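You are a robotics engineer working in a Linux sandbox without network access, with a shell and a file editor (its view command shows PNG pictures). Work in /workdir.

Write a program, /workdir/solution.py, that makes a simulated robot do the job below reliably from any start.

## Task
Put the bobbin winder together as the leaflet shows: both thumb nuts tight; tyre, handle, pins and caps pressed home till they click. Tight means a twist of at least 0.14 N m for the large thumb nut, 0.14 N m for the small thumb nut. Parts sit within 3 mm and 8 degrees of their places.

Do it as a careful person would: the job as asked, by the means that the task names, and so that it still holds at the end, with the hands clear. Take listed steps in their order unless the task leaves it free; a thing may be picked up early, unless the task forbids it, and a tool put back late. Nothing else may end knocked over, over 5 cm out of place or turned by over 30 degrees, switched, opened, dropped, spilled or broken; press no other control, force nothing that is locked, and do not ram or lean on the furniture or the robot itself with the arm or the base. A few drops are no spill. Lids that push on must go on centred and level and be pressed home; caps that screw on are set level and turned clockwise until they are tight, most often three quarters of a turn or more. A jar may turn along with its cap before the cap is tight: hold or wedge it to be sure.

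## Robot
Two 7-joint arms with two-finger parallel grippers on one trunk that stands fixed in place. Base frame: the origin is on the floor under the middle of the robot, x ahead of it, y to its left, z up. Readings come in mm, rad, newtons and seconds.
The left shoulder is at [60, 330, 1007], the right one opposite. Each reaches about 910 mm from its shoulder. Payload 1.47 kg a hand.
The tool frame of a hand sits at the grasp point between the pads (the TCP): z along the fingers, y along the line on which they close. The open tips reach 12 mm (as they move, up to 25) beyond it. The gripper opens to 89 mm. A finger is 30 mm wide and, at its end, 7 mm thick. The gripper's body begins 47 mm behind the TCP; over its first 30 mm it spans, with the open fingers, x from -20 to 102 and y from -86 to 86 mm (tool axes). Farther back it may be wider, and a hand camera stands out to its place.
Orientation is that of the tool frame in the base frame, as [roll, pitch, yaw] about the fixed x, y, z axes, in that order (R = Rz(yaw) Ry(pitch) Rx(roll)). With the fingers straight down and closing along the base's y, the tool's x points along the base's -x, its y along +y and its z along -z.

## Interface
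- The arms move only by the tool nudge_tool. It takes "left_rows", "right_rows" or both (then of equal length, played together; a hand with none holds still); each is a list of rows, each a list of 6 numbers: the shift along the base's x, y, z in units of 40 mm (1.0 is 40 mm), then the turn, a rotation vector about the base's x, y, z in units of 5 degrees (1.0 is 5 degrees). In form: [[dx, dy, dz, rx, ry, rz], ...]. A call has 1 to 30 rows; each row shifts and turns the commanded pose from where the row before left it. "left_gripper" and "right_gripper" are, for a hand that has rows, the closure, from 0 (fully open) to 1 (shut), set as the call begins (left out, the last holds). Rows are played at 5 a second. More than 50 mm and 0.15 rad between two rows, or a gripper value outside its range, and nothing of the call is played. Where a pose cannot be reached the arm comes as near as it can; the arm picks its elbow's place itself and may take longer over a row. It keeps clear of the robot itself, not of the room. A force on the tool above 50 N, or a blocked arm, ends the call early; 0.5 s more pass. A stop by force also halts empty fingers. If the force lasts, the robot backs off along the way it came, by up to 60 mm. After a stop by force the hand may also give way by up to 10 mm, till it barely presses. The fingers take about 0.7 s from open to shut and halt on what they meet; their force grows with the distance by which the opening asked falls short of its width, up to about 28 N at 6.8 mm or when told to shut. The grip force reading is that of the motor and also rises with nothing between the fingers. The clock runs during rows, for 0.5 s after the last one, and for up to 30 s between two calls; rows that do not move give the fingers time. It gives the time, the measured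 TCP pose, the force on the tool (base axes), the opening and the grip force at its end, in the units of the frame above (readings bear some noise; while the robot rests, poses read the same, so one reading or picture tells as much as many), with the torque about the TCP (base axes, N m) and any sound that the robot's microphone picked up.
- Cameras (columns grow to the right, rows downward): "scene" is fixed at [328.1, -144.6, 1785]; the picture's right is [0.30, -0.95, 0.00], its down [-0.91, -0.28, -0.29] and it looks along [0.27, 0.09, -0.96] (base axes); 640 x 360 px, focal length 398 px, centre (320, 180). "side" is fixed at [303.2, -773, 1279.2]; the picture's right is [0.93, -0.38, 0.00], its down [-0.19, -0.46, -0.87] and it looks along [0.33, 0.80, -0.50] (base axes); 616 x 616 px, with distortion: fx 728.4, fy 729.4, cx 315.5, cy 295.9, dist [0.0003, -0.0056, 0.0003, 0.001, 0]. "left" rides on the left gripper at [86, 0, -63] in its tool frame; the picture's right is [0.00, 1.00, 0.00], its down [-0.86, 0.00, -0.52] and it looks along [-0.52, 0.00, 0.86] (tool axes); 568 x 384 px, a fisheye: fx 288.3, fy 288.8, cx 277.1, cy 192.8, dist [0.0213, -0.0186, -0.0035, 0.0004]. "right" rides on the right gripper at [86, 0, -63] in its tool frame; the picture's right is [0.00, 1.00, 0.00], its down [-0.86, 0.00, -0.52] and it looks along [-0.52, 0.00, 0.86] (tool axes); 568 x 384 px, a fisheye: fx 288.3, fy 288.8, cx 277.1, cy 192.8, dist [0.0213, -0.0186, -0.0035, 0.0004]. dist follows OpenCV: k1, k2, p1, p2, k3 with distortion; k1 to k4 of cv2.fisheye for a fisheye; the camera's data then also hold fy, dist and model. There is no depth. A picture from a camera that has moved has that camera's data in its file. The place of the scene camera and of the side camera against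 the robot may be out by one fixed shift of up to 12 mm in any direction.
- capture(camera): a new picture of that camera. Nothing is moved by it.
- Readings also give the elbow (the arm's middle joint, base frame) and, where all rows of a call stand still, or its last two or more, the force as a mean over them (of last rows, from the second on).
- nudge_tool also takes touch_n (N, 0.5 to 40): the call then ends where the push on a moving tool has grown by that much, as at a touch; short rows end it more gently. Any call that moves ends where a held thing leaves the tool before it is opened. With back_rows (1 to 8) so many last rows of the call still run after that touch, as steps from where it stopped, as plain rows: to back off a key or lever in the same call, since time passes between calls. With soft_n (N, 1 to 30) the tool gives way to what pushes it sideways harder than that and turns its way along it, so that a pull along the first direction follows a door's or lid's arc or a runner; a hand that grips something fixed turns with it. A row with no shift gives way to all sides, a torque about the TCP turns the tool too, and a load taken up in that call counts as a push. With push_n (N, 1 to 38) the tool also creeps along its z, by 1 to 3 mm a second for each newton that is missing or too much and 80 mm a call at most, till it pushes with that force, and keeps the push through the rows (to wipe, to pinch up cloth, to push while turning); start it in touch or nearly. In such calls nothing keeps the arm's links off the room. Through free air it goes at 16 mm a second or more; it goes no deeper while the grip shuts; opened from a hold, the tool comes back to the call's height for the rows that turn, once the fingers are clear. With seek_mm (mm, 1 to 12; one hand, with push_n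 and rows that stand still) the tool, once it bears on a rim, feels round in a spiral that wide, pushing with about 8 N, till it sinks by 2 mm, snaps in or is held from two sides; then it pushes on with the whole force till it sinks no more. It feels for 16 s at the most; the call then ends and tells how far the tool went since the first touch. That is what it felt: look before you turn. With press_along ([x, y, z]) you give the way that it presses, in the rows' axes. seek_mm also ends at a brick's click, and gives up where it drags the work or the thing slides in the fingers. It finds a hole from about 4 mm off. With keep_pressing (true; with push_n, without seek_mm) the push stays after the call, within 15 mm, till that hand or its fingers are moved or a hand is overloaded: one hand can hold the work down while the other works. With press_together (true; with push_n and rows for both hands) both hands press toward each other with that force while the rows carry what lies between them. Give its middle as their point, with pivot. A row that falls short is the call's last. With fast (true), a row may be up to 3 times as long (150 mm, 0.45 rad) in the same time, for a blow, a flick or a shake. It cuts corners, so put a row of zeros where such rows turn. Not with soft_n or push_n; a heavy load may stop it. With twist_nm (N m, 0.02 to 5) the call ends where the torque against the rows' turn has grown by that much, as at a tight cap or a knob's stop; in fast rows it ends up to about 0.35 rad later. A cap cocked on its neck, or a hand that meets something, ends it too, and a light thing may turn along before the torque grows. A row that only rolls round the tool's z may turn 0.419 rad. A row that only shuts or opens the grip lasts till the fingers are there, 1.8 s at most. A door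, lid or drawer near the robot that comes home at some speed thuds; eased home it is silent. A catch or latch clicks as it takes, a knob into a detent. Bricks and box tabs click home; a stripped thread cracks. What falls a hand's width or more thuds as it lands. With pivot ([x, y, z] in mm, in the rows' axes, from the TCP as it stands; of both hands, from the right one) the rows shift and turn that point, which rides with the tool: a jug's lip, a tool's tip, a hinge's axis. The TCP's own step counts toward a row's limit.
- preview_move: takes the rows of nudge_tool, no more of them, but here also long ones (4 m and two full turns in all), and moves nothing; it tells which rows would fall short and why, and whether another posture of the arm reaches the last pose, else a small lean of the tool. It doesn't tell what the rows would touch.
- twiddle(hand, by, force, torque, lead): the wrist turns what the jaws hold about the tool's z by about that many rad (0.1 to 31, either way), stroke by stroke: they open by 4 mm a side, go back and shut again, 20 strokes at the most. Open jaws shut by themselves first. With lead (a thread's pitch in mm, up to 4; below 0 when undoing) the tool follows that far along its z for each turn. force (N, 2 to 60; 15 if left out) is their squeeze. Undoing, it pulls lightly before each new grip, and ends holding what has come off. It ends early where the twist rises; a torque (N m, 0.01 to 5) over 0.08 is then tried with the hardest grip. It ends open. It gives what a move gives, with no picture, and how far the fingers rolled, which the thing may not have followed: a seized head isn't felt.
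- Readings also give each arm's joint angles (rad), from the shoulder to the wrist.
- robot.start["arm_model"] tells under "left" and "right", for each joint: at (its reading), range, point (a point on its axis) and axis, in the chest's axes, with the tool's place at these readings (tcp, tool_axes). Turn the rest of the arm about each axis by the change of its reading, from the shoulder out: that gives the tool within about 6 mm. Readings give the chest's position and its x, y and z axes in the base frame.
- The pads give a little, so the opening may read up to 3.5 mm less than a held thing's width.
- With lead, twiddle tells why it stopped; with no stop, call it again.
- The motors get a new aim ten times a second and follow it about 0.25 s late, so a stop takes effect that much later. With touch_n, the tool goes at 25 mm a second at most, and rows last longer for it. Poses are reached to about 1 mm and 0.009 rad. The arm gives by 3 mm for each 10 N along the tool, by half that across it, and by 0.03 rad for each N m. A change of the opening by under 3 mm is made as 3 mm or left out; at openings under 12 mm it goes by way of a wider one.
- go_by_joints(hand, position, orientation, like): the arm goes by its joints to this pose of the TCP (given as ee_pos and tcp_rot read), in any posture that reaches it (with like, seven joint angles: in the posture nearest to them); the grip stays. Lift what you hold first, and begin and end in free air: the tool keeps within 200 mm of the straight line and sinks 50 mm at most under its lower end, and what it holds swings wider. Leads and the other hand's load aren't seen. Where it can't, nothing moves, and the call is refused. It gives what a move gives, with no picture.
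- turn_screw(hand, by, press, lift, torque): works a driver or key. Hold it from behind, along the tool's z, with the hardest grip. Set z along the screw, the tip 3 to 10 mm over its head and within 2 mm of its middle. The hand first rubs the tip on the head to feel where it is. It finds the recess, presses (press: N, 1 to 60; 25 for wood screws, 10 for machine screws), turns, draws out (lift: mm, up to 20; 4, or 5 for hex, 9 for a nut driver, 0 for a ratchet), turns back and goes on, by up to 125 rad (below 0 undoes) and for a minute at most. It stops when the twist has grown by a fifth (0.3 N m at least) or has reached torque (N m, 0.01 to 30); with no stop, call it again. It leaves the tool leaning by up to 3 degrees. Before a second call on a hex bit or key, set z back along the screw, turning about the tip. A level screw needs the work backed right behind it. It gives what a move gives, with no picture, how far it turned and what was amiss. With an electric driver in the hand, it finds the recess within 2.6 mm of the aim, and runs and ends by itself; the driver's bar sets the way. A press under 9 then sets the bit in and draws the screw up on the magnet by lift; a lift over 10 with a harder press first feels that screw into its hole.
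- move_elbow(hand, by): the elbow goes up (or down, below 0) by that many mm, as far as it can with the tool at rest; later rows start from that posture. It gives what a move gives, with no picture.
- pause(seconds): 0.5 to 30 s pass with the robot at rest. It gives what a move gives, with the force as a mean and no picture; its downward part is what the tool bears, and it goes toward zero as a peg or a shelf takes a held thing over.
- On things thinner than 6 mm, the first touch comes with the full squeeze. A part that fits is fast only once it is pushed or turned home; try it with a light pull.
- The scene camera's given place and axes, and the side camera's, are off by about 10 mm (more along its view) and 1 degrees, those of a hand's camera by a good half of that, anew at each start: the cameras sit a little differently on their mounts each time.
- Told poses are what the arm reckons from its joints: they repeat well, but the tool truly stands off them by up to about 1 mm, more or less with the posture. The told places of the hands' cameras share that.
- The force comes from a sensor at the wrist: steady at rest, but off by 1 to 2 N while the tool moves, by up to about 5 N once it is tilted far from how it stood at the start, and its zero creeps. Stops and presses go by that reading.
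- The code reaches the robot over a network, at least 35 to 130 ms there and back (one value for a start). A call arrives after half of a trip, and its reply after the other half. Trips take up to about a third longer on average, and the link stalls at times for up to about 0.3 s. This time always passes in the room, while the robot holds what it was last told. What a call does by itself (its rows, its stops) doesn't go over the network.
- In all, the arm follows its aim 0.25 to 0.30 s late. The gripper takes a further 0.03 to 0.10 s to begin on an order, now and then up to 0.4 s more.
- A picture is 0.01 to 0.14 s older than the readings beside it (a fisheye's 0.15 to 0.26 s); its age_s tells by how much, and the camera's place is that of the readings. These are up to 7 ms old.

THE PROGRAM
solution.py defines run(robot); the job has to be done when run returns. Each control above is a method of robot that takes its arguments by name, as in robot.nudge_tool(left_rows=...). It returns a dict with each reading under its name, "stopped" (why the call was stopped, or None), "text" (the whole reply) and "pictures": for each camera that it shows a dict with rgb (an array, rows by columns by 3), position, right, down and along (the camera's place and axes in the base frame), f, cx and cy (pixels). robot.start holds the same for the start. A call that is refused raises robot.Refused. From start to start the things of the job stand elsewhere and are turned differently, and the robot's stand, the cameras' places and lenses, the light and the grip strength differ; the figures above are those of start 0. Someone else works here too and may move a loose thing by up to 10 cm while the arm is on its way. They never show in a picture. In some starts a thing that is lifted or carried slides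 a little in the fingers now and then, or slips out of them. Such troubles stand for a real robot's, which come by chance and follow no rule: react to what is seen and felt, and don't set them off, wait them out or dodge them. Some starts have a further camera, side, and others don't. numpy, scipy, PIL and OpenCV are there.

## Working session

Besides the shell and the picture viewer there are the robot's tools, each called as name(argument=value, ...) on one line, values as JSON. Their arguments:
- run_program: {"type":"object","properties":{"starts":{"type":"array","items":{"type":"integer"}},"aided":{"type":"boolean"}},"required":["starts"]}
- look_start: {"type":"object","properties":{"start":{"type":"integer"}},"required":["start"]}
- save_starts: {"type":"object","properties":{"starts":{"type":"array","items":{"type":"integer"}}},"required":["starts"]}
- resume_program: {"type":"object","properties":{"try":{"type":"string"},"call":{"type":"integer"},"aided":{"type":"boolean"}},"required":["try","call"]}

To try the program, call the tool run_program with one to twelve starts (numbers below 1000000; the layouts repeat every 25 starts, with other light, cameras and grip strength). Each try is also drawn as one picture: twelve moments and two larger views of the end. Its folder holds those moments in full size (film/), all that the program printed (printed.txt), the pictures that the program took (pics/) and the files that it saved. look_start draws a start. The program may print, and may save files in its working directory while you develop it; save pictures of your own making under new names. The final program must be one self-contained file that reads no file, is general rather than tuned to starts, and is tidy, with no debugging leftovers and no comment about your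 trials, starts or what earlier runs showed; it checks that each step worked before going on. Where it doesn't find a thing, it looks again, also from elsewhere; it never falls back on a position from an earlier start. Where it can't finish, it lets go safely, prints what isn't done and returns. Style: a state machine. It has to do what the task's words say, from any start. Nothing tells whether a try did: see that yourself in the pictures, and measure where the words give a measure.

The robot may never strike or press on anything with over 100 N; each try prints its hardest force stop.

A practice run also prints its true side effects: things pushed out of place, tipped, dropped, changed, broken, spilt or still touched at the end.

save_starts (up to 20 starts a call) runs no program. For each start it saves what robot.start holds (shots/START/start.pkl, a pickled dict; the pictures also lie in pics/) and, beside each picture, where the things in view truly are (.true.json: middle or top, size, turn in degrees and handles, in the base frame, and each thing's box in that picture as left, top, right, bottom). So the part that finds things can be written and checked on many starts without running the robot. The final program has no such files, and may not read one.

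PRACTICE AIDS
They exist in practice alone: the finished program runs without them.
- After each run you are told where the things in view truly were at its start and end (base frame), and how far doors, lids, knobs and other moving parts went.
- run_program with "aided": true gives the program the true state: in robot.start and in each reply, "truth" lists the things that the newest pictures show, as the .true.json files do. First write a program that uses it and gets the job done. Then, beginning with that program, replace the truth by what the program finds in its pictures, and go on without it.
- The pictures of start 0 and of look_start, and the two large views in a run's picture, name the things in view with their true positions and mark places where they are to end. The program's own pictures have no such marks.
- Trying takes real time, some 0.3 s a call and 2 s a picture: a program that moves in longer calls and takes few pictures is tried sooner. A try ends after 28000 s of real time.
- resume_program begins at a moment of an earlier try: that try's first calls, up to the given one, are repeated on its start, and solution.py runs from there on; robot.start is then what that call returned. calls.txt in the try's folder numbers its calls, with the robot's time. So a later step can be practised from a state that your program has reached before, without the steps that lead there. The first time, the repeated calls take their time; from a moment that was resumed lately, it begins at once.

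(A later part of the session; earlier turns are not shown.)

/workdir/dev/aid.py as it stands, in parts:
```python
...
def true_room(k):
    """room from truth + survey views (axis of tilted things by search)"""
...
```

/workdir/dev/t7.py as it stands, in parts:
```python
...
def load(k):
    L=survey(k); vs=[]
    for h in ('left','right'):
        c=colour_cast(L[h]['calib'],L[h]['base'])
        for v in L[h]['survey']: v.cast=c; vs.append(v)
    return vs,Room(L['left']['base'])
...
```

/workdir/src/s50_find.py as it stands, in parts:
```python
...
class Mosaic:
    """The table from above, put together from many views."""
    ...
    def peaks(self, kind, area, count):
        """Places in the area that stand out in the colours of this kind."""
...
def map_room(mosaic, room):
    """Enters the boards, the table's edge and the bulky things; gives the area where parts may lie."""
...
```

```bash
cd /workdir; cat dev/lab.py dev/aid.py dev/collect.py dev/data.py dev/t7.py dev/t8.py dev/draw.py dev/mont.py; cat dev/sum.sh; ls runs
```

```text
import sys; sys.path.insert(0,'/workdir/dev')
from aid import *
class Lab:
    def dump(s):
        pickle.dump(dict(room=s.room,arms=[(a.mount,a.offset,a.held) for a in s.arms],cur=s.cur and s.cur.side,c=getattr(s,'c',None) and (s.c.grip,s.c.take,s.c.put)),open('state2.pkl','wb'))
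    def rebind(s):
        K={k.name:k for k in KINDS}
        for b in s.room.loose+list(s.room.fitted.values())+[a.held for a in s.arms if a.held]: b.kind=K[b.kind.name]; b.shape=b.kind.shape
        s.room.fitted={LEAFLET[i]:b for i,b in enumerate(s.room.fitted.values())}
    def __init__(s,robot,k,frm=None):
        if frm:
            robot.start={**FakeRobot(k).start,**robot.start}
            s.robot=robot; s.arms=[Arm(robot,h) for h in ('left','right')]; s.ims=[]; d=glob.glob('/workdir/runs/%s_*/'%frm)[0]
            if frm=='012':
                st=pickle.load(open(d+'state.pkl','rb')); cal=pickle.load(open(d+'cal.pkl','rb')); st['arms']=[(*cal['arms'][0],None),(*cal['arms'][1],st['held'])]; st['cur']='right'; st['c']=None
            else: st=pickle.load(open(d+'state2.pkl','rb'))
            s.room=st['room']; s.cur=None
            for a,(m,o,h) in zip(s.arms,st['arms']):
                a.mount,a.offset,a.held=m,o,h; a.read(robot.start)
                if a.side==st['cur']: s.cur=a
            if st['c']: s.c=Carry(s.cur,*st['c'],0)
            s.rebind(); return
        s.robot=robot; s.room=true_room(k); L=survey(k); s.arms=[Arm(robot,h) for h in ('left','right')]; s.ims=[]
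        for a in s.arms: a.mount=L[a.side]['mount']
        for a in s.arms: a.swing(a.home,a.posture(a.home,s.room)[0])
        s.cur=None
        if 'arm_model' not in robot.start: return
        bases=[]
        for a in s.arms:
            s.use(a); b=L[a.side]['base']; T=b.out([-38,a.sign*15-10,0]); R=hand_frame(a.joints.azimuth(T),15); a.open_to(0); pts=hand_points(0)[0]@R.T; low=pts[pts[:,2].argmin()]*[1,1,1]
            P=Pose(T-low+UP*6,R); a.travel(P.shifted(UP*30),s.room); a.glide(P); a.shift(-UP*10,pace=.5,touch_n=3); a.rest(); z=a.pose.out(hand_points(a.width)[0])[:,2].min()-a.force[2]*0.0
            for v in L[a.side]['calib']: v.mask=None
            m,b2,ok=calibrate(L[a.side]['calib'],b,z); print(a.side,'felt',round(z,2),a.force,'seen',b.p,'->',b2.p,a.mount[:3],m[:3],ok); a.mount=m; bases.append(b2); a.shift(UP*50)
        mean=bases[0].toward(bases[1],.5); dz=mean.p[2]-s.room.base.p[2]; s.room.move_base(mean); s.room.table+=dz
        for b in s.room.loose: b.centre=b.centre+UP*dz
        s.room.boards=[(t.shifted(UP*dz),p) for t,p in s.room.boards]
        for a,b in zip(s.arms,bases): a.offset=mean.p-b.p; a.rest()
        s.save()
    def save(s):
        pickle.dump(dict(base=s.room.base,table=s.room.table,arms=[(a.mount,a.offset) for a in s.arms]),open('cal.pkl','wb'))
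    def rep(s,tag,a,extra=''):
        ex=[l for l in a.text.split('\n') if l and not l.startswith(('left_','right_','clock','chest','left joints','right joints'))]
        foot=s.room.base.into(a.held.moved(a.pose).foot) if a.held else a.pose.p
        print(tag,foot,'F',a.force,'T',a.torque,'w',a.width,'g',a.squeeze,extra,'|',' '.join(ex).replace('the force on the tool changed by as much as was asked','TOUCH').split('; the commanded')[0][:250])
    def use(s,a):
        if s.cur not in (None,a): s.cur.travel(s.cur.home,s.room)
        s.cur=a
    def show(s,p,items,text=''):
        s.ims.append(overlay(p,items,260,text)); mont(s.ims[-36:],6,'fits.png')
    def inspect(s,b):
        a=min(s.arms,key=lambda a:norm(a.joints.shoulder-b.centre)); s.use(a); ps=[]
        for lean,roll in ((31,0),(30,80),(50,0)):
            P=aimed(b.centre,hand_frame(a.joints.azimuth(b.centre),lean,roll),150+b.shape.size)
            if a.posture(P,s.room)[0] is None or len(ps)==2: continue
            a.travel(P,s.room); a.open_to(0); ps.append(Patch(a.look(),b.centre,b.shape.size+10))
        up=b.axis[2]>0.998
        f=refine(b.shape,ps,Fit(b.centre,b.axis),spread=(4,4,0.7 if up else 2),lean=.5 if up else 8); print('inspect',b.kind.name,f.centre,f.axis,round(f.match,2)); b.centre,b.axis=f.centre,f.axis
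        s.show(ps[-1],[(b.shape,f)],b.kind.name); return ps
    def goal(s,step):
        post=step.post
        if post is None:
            w=[b for b in s.room.fitted.values() if b.kind is WHEEL][0]; post=tuple(s.room.base.into(w.crank_pin().centre)[:2])
        return standing(step.kind.shape,s.room.base,post,step.seat,step.kind)
    def pick(s,step,b=None,arms=None):
        room=s.room; b=b or [b for b in room.loose if b.kind is step.kind][0]; ps=s.inspect(b); g=s.goal(step); g.centre=g.centre+UP*(2 if step.kind in (DISC,FELT) else 0)
        R1=room.relief(b.centre,without=[b]); R2=room.relief(g.centre,without=[b])
        c=min((c for c in (best_carry(Stances(a,room,b,R1),Stances(a,room,g,R2)) for a in arms or s.arms) if c),key=lambda c:c.cost); a=c.arm; s.use(a)
        print(a.side,describe(a,c.take),'|',describe(a,c.put))
        a.open_to(c.take.opening); a.travel(c.take.pose.shifted(UP*HOVER),room)
        p=Patch(a.look(),b.centre,b.shape.size+10); f=refine(b.shape,[p],Fit(b.centre,b.axis),spread=(1.5,1.5,.4),lean=1); d=f.centre-b.centre; s.show(p,[(b.shape,f)],'hover %.2f'%f.match); b.centre=f.centre
        P=c.take.pose.shifted(d); a.glide(P.shifted(UP*5)); a.glide(P,pace=1.5,touch_n=6); s.rep('down',a,'d %s err %s'%(d,a.pose.p-P.p))
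        a.shut(); a.held=b.moved(a.pose.inverse()); a.held.centre[1]=0; room.loose.remove(b); s.rep('shut',a)
        a.shift(UP*HOVER,pace=10); s.rep('lifted',a); s.c=c; s.rel=c.put.pose.shifted(-g.centre)
        return a
    def present(s,step,above=10):
        a=s.cur; room=s.room; g=s.goal(step); top=max(step.entry,53 if step.kind is TYRE else 0)
        a.travel(s.rel.shifted(g.centre+UP*(top-step.seat+above)),room); return s.align(step)
    def align(s,step):
        a=s.cur; room=s.room
        v=a.look(); b,n=base_in_view(v,room.base); room.move_base(b); h=a.held.moved(a.pose); p=Patch(v,h.centre,h.shape.size+8)
        f=refine(h.shape,[p],Fit(h.centre,h.axis),spread=(2,.7,.5),lean=1,frame=np.array([cross(a.pose.rot[:,1],h.axis),a.pose.rot[:,1],h.axis]).T); s.show(p,[(h.shape,f)],'held %.2f'%f.match)
        print('held fit',a.pose.rot.T@(f.centre-h.centre),'tilt',round(angle(f.axis,h.axis),1),round(f.match,2),'base',room.base.p,n)
        h.centre,h.axis=f.centre,f.axis; a.held=h.moved(a.pose.inverse()); s.v=v
    def over(s,step,z,off=(0,0)):
        a=s.cur; h=a.held.moved(a.pose); g=s.goal(step)
        return a.pose.turned(turn_between(h.axis,UP),h.foot).shifted(g.foot+[*off,z-step.seat]-h.foot)
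    def release(s,step,w=None):
        a=s.cur; a.open_to(w or s.c.put.opening); s.rep('open',a); h=a.held.moved(a.pose); a.held=None
        g=s.goal(step); g.crank=h.crank; s.room.fitted[step]=g; a.shift(UP*max(HOVER,step.entry-step.seat+10),pace=12)
        return s.check(step)
    def check(s,step):
        a=s.cur; v=a.look(); b,n=base_in_view(v,s.room.base); s.room.move_base(b); g=s.room.fitted[step]; p=Patch(v,g.centre,g.shape.size+10)
        f=refine(g.shape,[p],Fit(g.centre,UP),spread=(.3,.3,3),lean=2); s.show(p,[(g.shape,f)],'seated %.2f'%f.match); print('seated',s.room.base.into(f.centre-f.axis*g.shape.height/2),round(f.match,2))
    def lower(s,step,push=8):
        a=s.cur
        a.glide(s.over(step,step.entry+2.5),pace=6); s.rep('over',a)
        a.shift(-UP*(step.entry+2.5-step.seat+5),pace=1 if step.entry-step.seat<22 else 2,touch_n=4); s.rep('touch',a)
        if s.z()>step.seat+1.2 and (step.finish is Finish.REST or s.z()>step.entry-1.2):
            a.play([STILL]*3,push_n=push,seek_mm=4,press_along=[0,0,-1]); s.rep('seek',a)
    def z(s): return s.room.base.into(s.cur.held.moved(s.cur.pose).foot)[2]
    def press(s,step):
        room=s.room; b=room.fitted[step]; R=room.relief(b.centre,without=[m for m in room.mounted() if norm((m.centre-b.centre)[:2])<2])
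        st,a=min(((st,a) for a in s.arms for st in [Stances(a,room,b,R,presses_of(b.kind)).best()] if st),key=lambda x:x[0].cost+(x[1] is not s.cur)); s.use(a); print('press',a.side,describe(a,st))
        a.travel(st.pose.shifted(UP*HOVER),room); a.open_to(st.opening); c=b.centre.copy(); s.check(step); P=st.pose.shifted(b.centre-c)
        a.glide(P.shifted(UP*3),pace=10,touch_n=8); a.shift(-UP*10,pace=.7,touch_n=4); z0=a.pose.p[2]; s.rep('contact',a,a.pose.p-P.p); tot=np.zeros(3)
        for i in range(16):
            f=a.force; d=np.r_[0.22*f[:2],-min(5,(44-f[2])/1.6)]; tot+=d; a.shift(d,pace=2.5); s.rep(' p',a,'%s dz %.1f'%(tot,a.pose.p[2]-z0))
            if 'heard' in a.text or a.stopped or a.force[2]>41: break
        a.shift(-tot+UP*2,pace=5); a.shift(UP*HOVER); s.check(step)
    def simple(s,step):
        s.pick(step); s.present(step); s.lower(step); s.release(step)
        if step.finish is Finish.CLICK: s.press(step)
    def twist(s,zero,step):
        a=s.cur; r=a.pose.p-s.goal(step).centre
        return (a.torque-zero[1]+cross(r,a.force-zero[0])/1000)[2]
    def crank(s,v):
        w=[b for b in s.room.fitted.values() if b.kind is WHEEL][0]; p=Patch(v,w.centre,55); best=[]
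        for yaw in range(0,360,2):
            w.crank=level(yaw); b=w.crank_pin(); best.append((judge(CRANK_PIN,[p],b.centre,UP).match,yaw))
        m,yaw=max(best); w.crank=level(yaw); b=w.crank_pin(); s.show(p,[(CRANK_PIN,Fit(b.centre,UP))],'crank %d %.2f'%(yaw,m)); return yaw,round(m,2)
    def screw(s,step,span=55,lim=0.12,n=40,w=34,pitch=1.0):
        a=s.cur; g=s.goal(step); ax=g.centre; zero=None; want=a.held.moved(a.pose).centre[2]
        for i in range(n):
            h=a.held.moved(a.pose); a.open_to(w)
            back=wrap(a.joints.azimuth(ax)+span-heading(a.pose.rot[:,2])); h=a.held.moved(a.pose)
            a.shift(np.r_[ax[:2],want]-h.centre,[0,0,back],pivot=(h.centre-a.pose.p).tolist(),turn_pace=8); 
            h=a.held.moved(a.pose); e=np.r_[ax[:2],want]-h.centre
            if norm(e)>1.0: a.shift(e)
            zero=(a.force,a.torque); a.shut(); z0=s.z(); dz=pitch*2*span/360; want-=dz
            a.shift([0,0,-dz-(1.0 if i<2 else 0)],[0,0,-2*span],pivot=(ax-a.pose.p).tolist(),twist_nm=lim,turn_pace=8)
            s.rep('stroke %d'%i,a,'e %s tw %.3f dz %.2f az %.0f'%(e,s.twist(zero,step),s.z()-z0,wrap(heading(a.pose.rot[:,2])-a.joints.azimuth(ax))))
            if a.stopped: break
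        return zero
from draw import *; from data import *; from s70_plan import *
NAME={'brass spacer':SPACER,'bobbin spindle':SPINDLE,'brass bobbin':BOBBIN,'drive wheel':WHEEL,'tension disc':DISC,'tension spring':SPRING,'felt pad':FELT,'cotton spool':SPOOL,'rubber tyre':TYRE,'bobbin cap':BOBBIN_CAP,'large thumb nut':LARGE_NUT,'crank handle':HANDLE,'small thumb nut':SMALL_NUT,'spool pin':SPOOL_PIN}
def true_room(k):
    """room from truth + survey views (axis of tilted things by search)"""
    f='/workdir/dev/room%d.pkl'%k
    L=survey(k); T=truth(k); room=Room(L['left']['base']); vs=[v for h in ('left','right') for v in L[h]['survey']]
    try: rows=pickle.load(open(f,'rb'))
    except FileNotFoundError:
        rows=[]
        for t in T:
            if t['name'] not in NAME: print('?',t['name']); continue
            kind=NAME[t['name']]; c=np.array(t['centre'])+[0,0,1.]; ax=UP
            if kind is WHEEL: c[2]-=1
            ps=[Patch(v,c,kind.shape.size+8) for v in sorted([v for v in vs if v.shows(c[None])[0]],key=lambda v:norm(v.eye.p-c))[:4]]
            ft=max((refine(kind.shape,ps,Fit(c,level(a)*sind(t['tilt'])+UP*cosd(t['tilt'])),(3,2,1.5,1),spread=(1,1,1),lean=10 if t['tilt']>2 else .3) for a in range(0,360,15 if t['tilt']>2 else 360)),key=lambda f:f.match)
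            rows.append((t['name'],ft.centre,ft.axis,t['yaw'],ft.match))
        pickle.dump(rows,open(f,'wb'))
    for n,c,a,yaw,m in rows: room.loose.append(Body(NAME[n].shape,c,a,NAME[n],level(yaw) if NAME[n] is WHEEL else None))
    felt=[t for t in T if t['name']=='felt pad'][0]; cap=[t for t in T if t['name']=='bobbin cap'][0]
    for t,spot,pegs in ((felt,(-20,-70),BOARD_PEGS[0]),(cap,(-25,25),BOARD_PEGS[1])):
        R=turn([0,0,t['yaw']+90]); room.boards.append((Pose(np.r_[t['centre'][:2],room.table+8]-R@[*spot,0],R),pegs))
    room.loose.append(standing(SPOOL_CAP.shape,room.boards[0][0],(-20,0),0,SPOOL_CAP))
    return room
class FakeRobot:
    def __init__(s,k): s.start=pickle.load(open('/workdir/shots/%d/start.pkl'%k,'rb'))
def describe(arm,st):
    z=st.pose.rot[:,2]; return 'lean %2.0f to %4.0f ytilt %3.0f cam %s open %.0f c %.1f'%(angle(z,-UP),wrap(heading(z)-arm.joints.azimuth(st.pose.p)),np.degrees(np.arcsin(st.pose.rot[2,1])),'top' if st.pose.rot[2,0]>=0 else 'low',st.opening,st.cost)
if __name__=='__main__':
    for k in map(int,sys.argv[1:]):
        room=true_room(k); r=FakeRobot(k); arms=[Arm(r,s) for s in ('left','right')]; print('start',k)
        for step in LEAFLET:
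            bs=[b for b in room.loose if b.kind is step.kind]; post=step.post or (0,-93)
            goal=standing(step.kind.shape,room.base,post,step.seat,step.kind)
            if step.kind is WHEEL: goal.crank=level(-90)
            if bs:
                b=bs[0]; t=time.time(); R1=room.relief(b.centre,without=[b]); R2=room.relief(goal.centre,without=[b])
                if step.kind is WHEEL: goal.crank=None
                cs=[c for c in (best_carry(Stances(a,room,b,R1),Stances(a,room,goal,R2)) for a in arms) if c]
                if step.kind is WHEEL: goal.crank=level(-90)
                if cs:
                    c=min(cs,key=lambda c:c.cost); print('  %-16s %-5s g %.1f | %s | %s | %.1fs'%(step.kind.name,c.arm.side,c.grip.cost,describe(c.arm,c.take),describe(c.arm,c.put),time.time()-t))
                else: print('  %-16s NONE'%step.kind.name,b.centre,b.axis,'%.1fs'%(time.time()-t))
                room.loose.remove(b)
            room.fitted[step]=goal
import sys; sys.path.insert(0,'/workdir/dev')
from ex import *
from s35_base import *
def run(robot):
    arms={h:A(robot,h) for h in ('left','right')}; sg={'left':1,'right':-1}
    park=lambda h:Pose(np.array([400,sg[h]*480,1020.]),hand_frame(sg[h]*20,0))
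    for h in arms: arms[h].joint(park(h),tag=None); arms[h].grip(0,tag=None)
    log={'truth':{}}
    def view(a):
        a.pause(tag=None); o=robot.capture(camera=a.h)
        for t in o.get('truth',[]): log['truth'][t['name'],tuple(t['centre'])]=t
        return View(o['pictures'][a.h],a.P,a.w)
    def aim(P,R,d): return Pose(P-R@np.array([-.517,0,.856])*d-R@np.array([86,0,-63.]),R)
    first=[]
    for h,a in arms.items():
        T=np.array([680,sg[h]*130,756.]); a.joint(aim(T,hand_frame(0,31),380),tag=None); first.append(view(a)); a.joint(park(h),tag=None)
    base,sc=search_base(first,756); print('base',base.p,heading(base.rot[:,0]),sc); log['first']=first
    for h,a in arms.items():
        vs=[]
        for dy,lean,roll,d in ((0,31,0,230),(40,20,70,200),(40,15,130,190),(0,48,0,200),(40,20,-70,200),(40,15,-130,190),(50,15,0,190)):
            T=base.p+[0,sg[h]*dy,0]
            for extra in range(0,30,5):
                P=aim(T,hand_frame(a.k.azimuth(T),lean+extra,roll),d); P.p[2]=max(P.p[2],856)
                if a.k.posture(P,820)[0] is not None: break
            else: print('skip',h,lean,roll); continue
            a.joint(P,tag=None); vs.append(view(a))
        t=time.time(); m,b,ok=calibrate(vs,base); print(h,m,b.p,heading(b.rot[:,0]),ok,time.time()-t)
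        sv=[]
        for i,dy in enumerate((60,200,340,480)):
            for dx in (-170,-50,70)[::1 if i%2==0 else -1]:
                T=np.array([base.p[0]+dx,base.p[1]+sg[h]*dy,740]); P=aim(T,hand_frame(a.k.azimuth(T)*0.5,31),220)
                if a.k.posture(P,820)[0] is None: print('skip survey',h,T); continue
                a.joint(P,tag=None); sv.append(view(a).correct(m))
        log[h]=dict(calib=vs,survey=sv,mount=m,base=b)
        a.joint(park(h),tag=None)
    for h in arms:
        for v in log[h]['calib']+log[h]['survey']: v.mask=None
    pickle.dump(log,open('log.pkl','wb'))
import sys,pickle,glob,json; sys.path[:0]=['/workdir/src','/workdir/dev']
def survey(k):
    return pickle.load(open('/workdir/runs/%s_start%d/log.pkl'%('006' if k<3 else '007',k),'rb'))
def truth(k):
    T={}
    for f in glob.glob('/workdir/shots/%d/pics/*.true.json'%k):
        for t in json.load(open(f))['things']: T[t['name'],tuple(t['centre'])]=t
    for key,t in survey(k)['truth'].items(): T[t['name'],tuple(t['centre'])]=t
    return list(T.values())
from aid import *
def load(k):
    L=survey(k); vs=[]
    for h in ('left','right'):
        c=colour_cast(L[h]['calib'],L[h]['base'])
        for v in L[h]['survey']: v.cast=c; vs.append(v)
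    return vs,Room(L['left']['base'])
if __name__=='__main__':
    0 and print({k.name:np.round(k.shape.rests).tolist() for k in KINDS})
    ims=[]
    for k in map(int,sys.argv[1:]):
        vs,room=load(k); t=time.time(); m=Mosaic(vs,room); t1=time.time(); area=map_room(m,room); T=true_room(k)
        print(k,'%.1f %.1f'%(t1-t,time.time()-t1),round(room.front),0 and [((a.p-b.p)[:2],round(heading(a.rot[:,0])-heading(b.rot[:,0]),1)) for (a,_),(b,_) in zip(room.boards,T.boards)])
        im=np.dstack([m.hue[...,1]*200+128,np.clip(m.slope*1500,0,255),m.hue[...,0]*200+128]).clip(0,255).astype(np.uint8); im[~area]//=2
        R=room.overview(); im[(R.under(m.grid)>room.table+60)]=(255,255,255)
        ims.append(cv2.resize(im[::-1,::-1],None,fx=.6,fy=.6,interpolation=cv2.INTER_AREA))
    mont(ims,3,'/tmp/a.png')
from t7 import *
for k in map(int,sys.argv[1:]):
    vs,room=load(k); m=Mosaic(vs,room); area=map_room(m,room); T=true_room(k); t=time.time()
    found,groups=find_parts(vs,m,area,room,[s.kind for s in LEAFLET]); out=[]; 
    room.loose=[f.body for f in found]; pickle.dump((found,room),open('/tmp/found%d.pkl'%k,'wb'))
    for f in found:
        b=f.body; ts=[x for x in T.loose if x.kind is b.kind]; g=[g for g in groups if f in g][0]
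        rival=max([x.score for x in g if x.body.kind is not b.kind]+[0]); other=max([x.score for gg in groups for x in gg if x.body.kind is b.kind and not any(y in found for y in gg)]+[0])
        if ts:
            x=min(ts,key=lambda x:norm(x.centre-b.centre)); e=b.centre-x.centre; da=angle(b.axis,x.axis); da=min(da,180-da) if b.kind.reversible else da
        else: e=np.zeros(3); da=0
        if norm(e)>3 or da>12 or rival>0.95*f.score or other>0.6*f.score: out.append('   %s %s e%s a%.0f sc %.0f m %.2f c %.2f rival %.0f other %.0f'%(b.kind.name,b.centre.round(),e.round(1),da,f.score,f.match,f.colour,rival,other))
    print(k,len(found),'%.0fs'%(time.time()-t),[(x.name,[y.centre.round() for y in T.loose if y.kind is x]) for x in KINDS if sum(f.body.kind is x for f in found)<sum(s.kind is x for s in LEAFLET)],'min score %.0f match %.2f'%(min(f.score for f in found),min(f.match for f in found))); print('\n'.join(out))
import sys,pickle,time; sys.path[:0]=['/workdir/src','/workdir/dev']
from s30_view import *
from mont import mont
np.set_printoptions(precision=2,suppress=True,linewidth=200)
def overlay(patch,items,px=300,text=None):
    k=px/patch.rgb.shape[0]; im=cv2.resize(patch.rgb[...,::-1],(px,px),interpolation=cv2.INTER_CUBIC)
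    g=np.percentile(im,97)
    if g<150: im=np.clip(im*(150/max(g,1)),0,255).astype(np.uint8)
    cs,_=cv2.findContours(cv2.resize(patch.valid,(px,px),interpolation=cv2.INTER_NEAREST),cv2.RETR_LIST,cv2.CHAIN_APPROX_NONE); cv2.drawContours(im,cs,-1,(255,0,255),1)
    for shape,fit in items:
        P,T,w=shape.edges(fit.centre,fit.axis,patch.eye)
        for u in (patch.project(P)+0.5)*k-0.5: cv2.circle(im,tuple(np.round(u*16).astype(int)),14,(255,255,0),-1,cv2.LINE_AA,4)
    if text:
        for i,t in enumerate(text.split('\n')): cv2.putText(im,t,(3,13+13*i),0,0.42,(0,255,255),1,cv2.LINE_AA)
    return im
def profile(view,foot,axis,r,z0,z1,s=7,gain=1.0):
    foot=np.array(foot,float); e=unit(cross(axis,view.eye.p-foot))
    rs=np.arange(-r,r,1/s); zs=np.arange(z1,z0,-1/s)
    uv=view.project(foot+rs[None,:,None]*e+zs[:,None,None]*axis).astype(np.float32)
    im=cv2.remap(view.rgb,uv[...,0],uv[...,1],cv2.INTER_CUBIC)[...,::-1].astype(float); im=np.clip(255*(im/255*gain)**0.7,0,255).astype(np.uint8); g=im.copy()
    for v in range(-100,101,5):
        if -r<v<r: x=int((v+r)*s); cv2.line(g,(x,0),(x,9999),(255,255,0),1)
        if z0<v<z1: y=int((z1-v)*s); cv2.line(g,(0,y),(9999,y),(255,255,0),1); cv2.putText(im,str(v),(1,y-1),0,0.38,(0,0,255),1)
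    im=cv2.addWeighted(im,0.8,g,0.2,0); cv2.putText(im,'%.0f'%angle(view.eye.p-foot,axis),(im.shape[1]-26,12),0,0.4,(0,255,255),1)
    return im
import sys,glob,cv2,numpy as np
def mont(files,cols,out='/tmp/a.png',scale=1,rot=False):
    ims=[]
    for f in files:
        im=cv2.imread(f) if isinstance(f,str) else f
        if rot: im=im[::-1,::-1].copy()
        if scale!=1: im=cv2.resize(im,None,fx=scale,fy=scale,interpolation=cv2.INTER_CUBIC if scale>1 else cv2.INTER_AREA)
        if isinstance(f,str): cv2.putText(im,f.split('/')[-1][:-4],(4,14),0,0.45,(0,255,255),1)
        ims.append(im)
    h=max(i.shape[0] for i in ims); w=max(i.shape[1] for i in ims)
    W=np.zeros((h*((len(ims)+cols-1)//cols),w*cols,3),np.uint8)
    for k,i in enumerate(ims): W[(k//cols)*h:(k//cols)*h+i.shape[0],(k%cols)*w:(k%cols)*w+i.shape[1]]=i
    cv2.imwrite(out,W)
if __name__=='__main__':
    mont(sys.argv[3:],int(sys.argv[1]),scale=float(sys.argv[2]))
#!/bin/bash
cut -c1-${2:-210} /workdir/runs/$1*/out.txt
002_start0
003_start0
004_start0
005_start0
006_start0
006_start1
006_start2
007_start10
007_start11
007_start3
007_start4
007_start5
007_start6
007_start7
007_start8
007_start9
008_start4
009_start4
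010_start4
011_start4
012_start4
013_start4
014_start4
015_start4
016_start4
```

View /workdir/start0/pics/000_side.png

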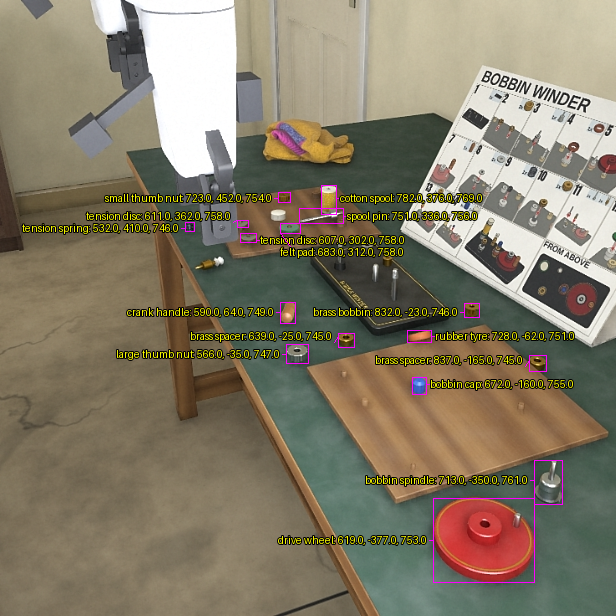

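```bash
cd /workdir; cat solution.py; ls runs/016_start4 runs/016_start4/pics | head -40; tail -5 runs/016_start4/calls.txt; ls pics shots/4 shots/4/pics; python3 -c "import sys;print(sys.version)"; python3 -c "import cv2,scipy,numpy;print(cv2.__version__,scipy.__version__,numpy.__version__)"
```

```text
import sys; sys.path.insert(0,'/workdir/dev')
from lab import *
def run(robot):
    sys.stdout=open('out.txt','w',1)
    s=Lab(robot,4,'015'); room=s.room
    for st in LEAFLET[8:10]: del room.fitted[st]
    room.loose+=[Body(DISC.shape,np.array([602,240,758.5]),UP,DISC),Body(SPRING.shape,np.array([532,229,746.]),UP,SPRING)]
    vs=survey(4)['left']['survey']; c=np.array([822,169,754.]); ps=[Patch(v,c,40) for v in sorted([v for v in vs if v.shows(c[None])[0]],key=lambda v:norm(v.eye.p-c))[:4]]
    f=max((refine(GUIDE.shape,ps,Fit(c,level(a)),(4,3,2,1.5,1)) for a in range(140,200,10)),key=lambda f:f.match); print('guide',f)
    room.loose.append(Body(GUIDE.shape,f.centre,f.axis,GUIDE))
    for step in LEAFLET[8:10]: s.simple(step)
    step=LEAFLET[10]; a=s.pick(step); s.present(step); s.lower(step); zero=s.screw(step,w=30,n=32); ax=s.goal(step).centre
    for i in range(8):
        a.shift([0,0,0],[0,0,-2],pivot=(ax-a.pose.p).tolist()); s.rep('more',a,'tw %.3f az %.1f'%(s.twist(zero,step),wrap(heading(a.pose.rot[:,2])-a.joints.azimuth(ax))))
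        if s.twist(zero,step)>0.3: break
    s.release(step); s.dump()
    for step in LEAFLET[11:]: s.simple(step); s.dump()
runs/016_start4:
calls.txt
film
film.png
fits.png
out.txt
pics
printed.txt
solution.py
state2.pkl

runs/016_start4/pics:
469_left.json
469_left.png
475_left.json
475_left.png
479_left.json
479_left.png
483_left.json
483_left.png
491_left.json
491_left.png
497_left.json
497_left.png
504_left.json
504_left.png
507_left.json
507_left.png
511_left.json
511_left.png
519_left.json
519_left.png
526_left.json
526_left.png
533_left.json
533_left.png
537_left.json
537_left.png
542_left.json
542_left.png
600 927.0 s pause
601 927.0 s capture
602 929.4 s go_by_joints
603 930.5 s pause
604 930.5 s capture
pics:

shots/4:
pics
start.pkl

shots/4/pics:
000_left.json
000_left.png
000_left.true.json
000_right.json
000_right.png
000_right.true.json
000_scene.json
000_scene.png
000_scene.true.json
000_side.json
000_side.png
000_side.true.json
3.13.15 (main, Aug  5 2026, 12:25:43) [GCC 15.3.0]
4.12.0 1.16.1 2.3.5
```

```bash
cd /workdir; dev/sum.sh 016 170 | grep -v "^stroke 1[0-9]" | cut -c1-190 | head -70; echo; dev/sum.sh 015 200 | grep -A22 "crank handle" | head -40
```

```text
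guide Fit(centre=array([821.87, 170.89, 755.55]), axis=array([-0.98,  0.21,  0.  ]), match=np.float64(0.5837128162527095), evidence=np.float64(47.274747980396626))
inspect tension disc [601.66 240.21 758.29] [-0.  0.  1.] 0.66
left lean  5 to  122 ytilt  -0 cam top open 34 c 0.0 | lean  5 to   -6 ytilt   0 cam top open 34 c 0.0
down [601.6  238.18 779.28] F [ 0.2  0.1 -0.6] T [-0.01  0.04  0.01] w 34.0 g 0.0 d [-0.48 -0.24  0.03] err [-0.29 -0.07 -0.81] | 
shut [-135.74  249.02    0.22] F [ 0.5  0.1 -0.1] T [-0.03  0.08  0.02] w 25.6 g 28.1  | 
lifted [-135.61  248.35   46.22] F [ 0.5  0.1 -0.7] T [-0.01  0.06  0.01] w 25.6 g 27.7  | 
held fit [0.59 0.34 0.15] tilt 0.2 0.65 base [736.31  -9.68 756.03] 72
over [-31.61  56.55  45.48] F [ 0.4  0.3 -0.3] T [-0.04  0.06  0.  ] w 25.6 g 27.9  | 
touch [-31.8   57.5   15.08] F [0.3 0.2 0.3] T [-0.03  0.06  0.  ] w 25.6 g 27.8  | stopped in row 18 (left hand): TOUCH
open [-31.9   57.5   15.08] F [0.5 0.1 0. ] T [-0.03  0.07  0.  ] w 34.8 g 0.1  | 
seated [-31.95  57.92  14.32] 0.47
inspect tension spring [531.93 228.82 745.61] [0. 0. 1.] 0.49
left lean  5 to    4 ytilt   0 cam top open 21 c 0.0 | lean  5 to    1 ytilt   0 cam top open 21 c 0.8
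down [537.4  228.08 768.78] F [ 0.4  0.1 -0.5] T [-0.02  0.06  0.  ] w 20.8 g 0.0 d [-0.28  0.32  0.02] err [-0.25 -0.29  0.6 ] | 
shut [-205.16  238.15  -16.08] F [0.6 0.  0. ] T [-0.01  0.05  0.  ] w 13.2 g 27.8  | 
lifted [-204.55  237.97   28.62] F [ 0.2  0.1 -0.6] T [-0.02  0.02  0.  ] w 13.2 g 27.8  | 
held fit [-0.81 -0.24 -0.09] tilt 0.2 0.42 base [736.34  -9.57 756.14] 84
over [-31.46  58.24  46.01] F [ 0.3  0.1 -0.6] T [-0.03  0.03  0.  ] w 13.2 g 27.9  | 
touch [-31.46  58.19  19.61] F [ 0.7  0.1 -0.1] T [-0.03  0.08  0.  ] w 13.2 g 27.7  | stopped in row 16 (left hand): TOUCH
open [-31.56  58.19  19.51] F [ 0.5  0.2 -0.4] T [-0.05  0.07  0.  ] w 21.2 g 0.0  | 
seated [-31.9   58.07  19.61] 0.29
inspect small thumb nut [721.52 190.45 754.17] [0. 0. 1.] 0.5
left lean  5 to    4 ytilt   0 cam top open 30 c 0.0 | lean  5 to   -6 ytilt   0 cam top open 30 c 0.0
down [720.6  190.58 775.38] F [ 0.4  0.1 -0.5] T [-0.03  0.06  0.01] w 30.0 g 0.0 d [ 0.31 -0.34 -0.05] err [ 0.51  0.21 -0.78] | 
shut [-14.83 200.1   -7.98] F [ 0.4  0.1 -0.5] T [-0.04  0.04  0.01] w 22.0 g 27.9  | 
lifted [-14.89 199.89  37.62] F [ 0.3  0.1 -0.9] T [-0.02  0.04  0.  ] w 22.0 g 27.9  | 
held fit [ 0.1  -0.08 -0.01] tilt 0.2 0.47 base [736.45  -9.53 755.99] 76
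over [-31.93  58.06  45.56] F [ 0.7 -0.1 -1. ] T [0.   0.09 0.  ] w 22.0 g 27.6  | 
touch [-31.93  57.88  37.86] F [ 0.8 -0.2 -0.4] T [-0.01  0.06  0.01] w 22.0 g 28.3  | stopped in row 10 (left hand): TOUCH
stroke 0 [-32.28  57.83  37.36] F [-2.6 -0.5  1.3] T [-0.05  0.07  0.02] w 21.2 g 28.1 e [ 0.55 -0.25  0.4 ] tw 0.004 dz 0.01 az -58 | 
stroke 1 [-32.28  58.08  38.25] F [ 0.6 -0.8  2. ] T [-0.07  0.02  0.01] w 21.6 g 27.9 e [-0.41  0.84  0.59] tw 0.010 dz -0.50 az -53 | 
stroke 2 [-32.09  57.56  36.65] F [ 0.4 -0.2 -0.7] T [0.   0.07 0.  ] w 21.6 g 28.3 e [-0.03 -0.78  0.19] tw -0.010 dz -0.11 az -56 | 
stroke 3 [-32.21  57.65  35.96] F [ 3.3 -2.5 -0.8] T [-0.06  0.05  0.01] w 21.6 g 27.9 e [-0.11  0.89 -0.51] tw -0.002 dz -0.30 az -56 | 
stroke 4 [-32.35  57.83  36.26] F [ 1.7 -2.6 -0.5] T [-0.15  0.06  0.02] w 21.6 g 27.7 e [ 0.1  -0.71 -0.12] tw 0.011 dz -0.40 az -55 | 
stroke 5 [-32.1   57.91  36.36] F [-1.3 -1.8 -0.6] T [-0.03  0.04  0.02] w 22.0 g 27.8 e [-0.07  1.11 -0.23] tw 0.014 dz -0.19 az -54 | 
stroke 6 [-32.02  56.78  35.85] F [ 0.   0.2 -0.8] T [-0.09  0.1   0.  ] w 22.0 g 28.1 e [-0.22 -0.67  0.07] tw 0.000 dz -0.30 az -59 | 
stroke 7 [-32.22  57.33  35.96] F [ 0.5  0.3 -0.6] T [-0.09  0.12  0.  ] w 22.0 g 27.9 e [-0.29  0.07 -0.64] tw -0.010 dz -0.40 az -60 | 
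stroke 8 [-32.13  58.24  35.66] F [-2.2  0.7 -0.4] T [0.03 0.08 0.  ] w 22.0 g 27.8 e [ 0.31  0.56 -0.34] tw -0.005 dz -0.19 az -56 | 
stroke 9 [-32.14  58.5   34.37] F [ 4.5 -2.8 -0.7] T [-0.07  0.09  0.03] w 22.0 g 28.0 e [ 0.38 -0.48  0.25] tw 0.014 dz -0.19 az -52 | 
more [-32.31  58.06  31.96] F [ 0.6  0.3 -0.7] T [-0.09  0.1   0.15] w 21.2 g 28.0 tw 0.140 az -17.4 | 
more [-32.36  58.14  31.96] F [ 0.3  0.2 -0.7] T [-0.06  0.07  0.15] w 20.8 g 27.5 tw 0.141 az -19.4 | 
more [-32.39  58.1   31.96] F [ 0.3  0.4 -0.4] T [-0.07  0.08  0.16] w 20.8 g 28.1 tw 0.150 az -21.4 | 
more [-32.41  58.13  31.96] F [ 0.8  0.3 -0.6] T [-0.04  0.11  0.2 ] w 20.8 g 27.7 tw 0.190 az -23.6 | 
more [-32.37  58.12  31.96] F [ 1.5  0.2 -0.5] T [-0.09  0.03  0.21] w 20.8 g 28.0 tw 0.199 az -25.3 | 
more [-32.39  58.06  31.96] F [ 0.9  0.  -0.7] T [-0.12  0.09  0.23] w 20.8 g 27.5 tw 0.220 az -27.5 | 
more [-32.34  58.15  31.96] F [ 1.3 -0.5 -0.4] T [-0.11  0.06  0.23] w 20.8 g 27.8 tw 0.220 az -29.2 | 
more [-32.25  58.07  31.96] F [ 0.2  0.2 -0.6] T [-0.09  0.04  0.26] w 21.2 g 27.9 tw 0.251 az -31.3 | 
open [-32.26  57.96  31.96] F [ 0.7  0.4 -0.5] T [-0.08  0.1  -0.01] w 30.0 g 0.0  | 
seated [-31.84  58.03  32.09] 0.44
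inspect spool pin [623.69 456.85 747.37] [ 0.58 -0.8  -0.14] 0.62

inspect crank handle [ 694.79 -202.51  757.  ] [ 0.6 -0.8  0. ] 0.52
right lean 31 to  104 ytilt  -7 cam low open 26 c 1.6 | lean 60 to   12 ytilt   0 cam top open 26 c 3.0
down [ 698.   -214.08  780.92] F [-1.1 -0.4  0.7] T [ 0.02 -0.15 -0.1 ] w 26.0 g 0.2 d [ 0.16 -0.81 -0.13] err [-0.86 -0.25 -0.13] | 
shut [ -52.8  -179.76    0.4 ] F [-0.9 -0.8  0.8] T [ 0.05 -0.11 -0.09] w 17.6 g 27.9  | 
lifted [ -52.94 -179.78   44.3 ] F [-0.9 -0.8 -0.2] T [ 0.12 -0.07 -0.09] w 17.6 g 27.5  | 
held fit [-0.22  0.31 -0.47] tilt 0.2 0.32 base [737.1   -9.49 756.52] 94
over [ -0.18 -93.37  38.12] F [-0.7  2.8  1.1] T [-0.3   0.13 -0.36] w 17.6 g 27.9  | 
touch [  0.84 -93.79  23.02] F [-0.7  2.6  2.3] T [-0.28  0.11 -0.35] w 17.6 g 27.7  | stopped in row 20 (right hand): TOUCH
open [  0.74 -93.59  22.22] F [-0.8  3.   1.2] T [-0.31  0.13 -0.38] w 26.4 g 0.1  | 
seated [  0.67 -92.7   28.08] 0.56
press right lean 10 to   -3 ytilt  -0 cam top open 0 c 0.1
seated [  0.18 -92.92  19.41] 0.33
contact [749.1  -99.88 841.42] F [-0.3  0.   1.4] T [-0.07  0.    0.  ] w 0.0 g 21.8 [ 0.86 -0.26 -3.34] | stopped in row 14 (right hand): TOUCH
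 p [ 749.1  -100.08  840.52] F [-0.5 -0.4  5.6] T [-0.1  -0.01  0.  ] w 0.0 g 21.9 [-0.07  0.   -5.  ] dz -0.9 | 
 p [ 749.7  -100.88  839.62] F [-2.  -2.4 10.5] T [-0.13  0.14  0.05] w 0.0 g 22.4 [ -0.18  -0.09 -10.  ] dz -1.8 | heard: snap
seated [  0.24 -92.98  18.42] 0.35
inspect tension disc [602.01 180.43 759.63] [0. 0. 1.] 0.57
left lean  5 to  114 ytilt  -0 cam top open 34 c 0.0 | lean  5 to    9 ytilt   0 cam top open 34 c 0.0
down [602.   169.38 779.38] F [ 0.1 -0.1 -0.4] T [0.01 0.01 0.  ] w 34.0 g 0.1 d [-0.67 -0.81 -0.08] err [-0.63 -0.5   0.04] | 
shut [-136.84  188.9     1.19] F [ 0.1 -0.1 -0.4] T [0.02 0.01 0.  ] w 25.2 g 27.8  | 
lifted [-136.75  189.06   45.77] F [ 0.1 -0.1 -0.9] T [0.02 0.02 0.  ] w 25.2 g 27.9  | 
held fit [0.77 0.05 0.08] tilt 0.2 0.57 base [736.54  -9.59 755.95] 75
over [-31.96  58.16  46.23] F [ 0.2 -0.2 -0.4] T [0.01 0.02 0.01] w 25.2 g 28.1  | 
```

```bash
cd /workdir/dev; cat > t10.py <<'EOF'
from t7 import *
ims=[]
for k in range(12):
    vs,room=load(k); m=Mosaic(vs,room); area=map_room(m,room); T=true_room(k); out=[]
    for kind in KINDS:
        pk=m.peaks(kind,area,200)
        for b in T.loose:
            if b.kind is kind:
                c=b.centre+b.shape.balance*b.axis; d=np.abs(pk[:,:2]-c[:2]).max(1); reach=8+0.15*kind.shape.height
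                ok=np.nonzero(d<reach)[0]
                if not len(ok) or ok[0]>12: out.append('%s rank %s near %.0f (r%d) of %d'%(kind.name,ok[:1],d.min(),d.argmin(),len(pk)))
    print(k,out)
EOF
python3 t10.py
```

```text
0 []
1 ['bobbin spindle rank [15] near 6 (r15) of 122', 'crank handle rank [] near 13 (r0) of 72', 'tension spring rank [21] near 1 (r21) of 177', 'cotton spool rank [30] near 4 (r30) of 122']
2 []
3 ['tension spring rank [13] near 1 (r13) of 155']
4 ['cotton spool rank [20] near 1 (r20) of 102']
5 ['cotton spool rank [16] near 5 (r16) of 97']
6 ['bobbin spindle rank [13] near 9 (r13) of 98']
7 ['tension spring rank [13] near 1 (r13) of 176']
8 ['tension spring rank [33] near 2 (r33) of 192', 'cotton spool rank [26] near 2 (r26) of 118']
9 ['cotton spool rank [18] near 5 (r18) of 107']
10 ['cotton spool rank [20] near 3 (r20) of 97']
11 []
```

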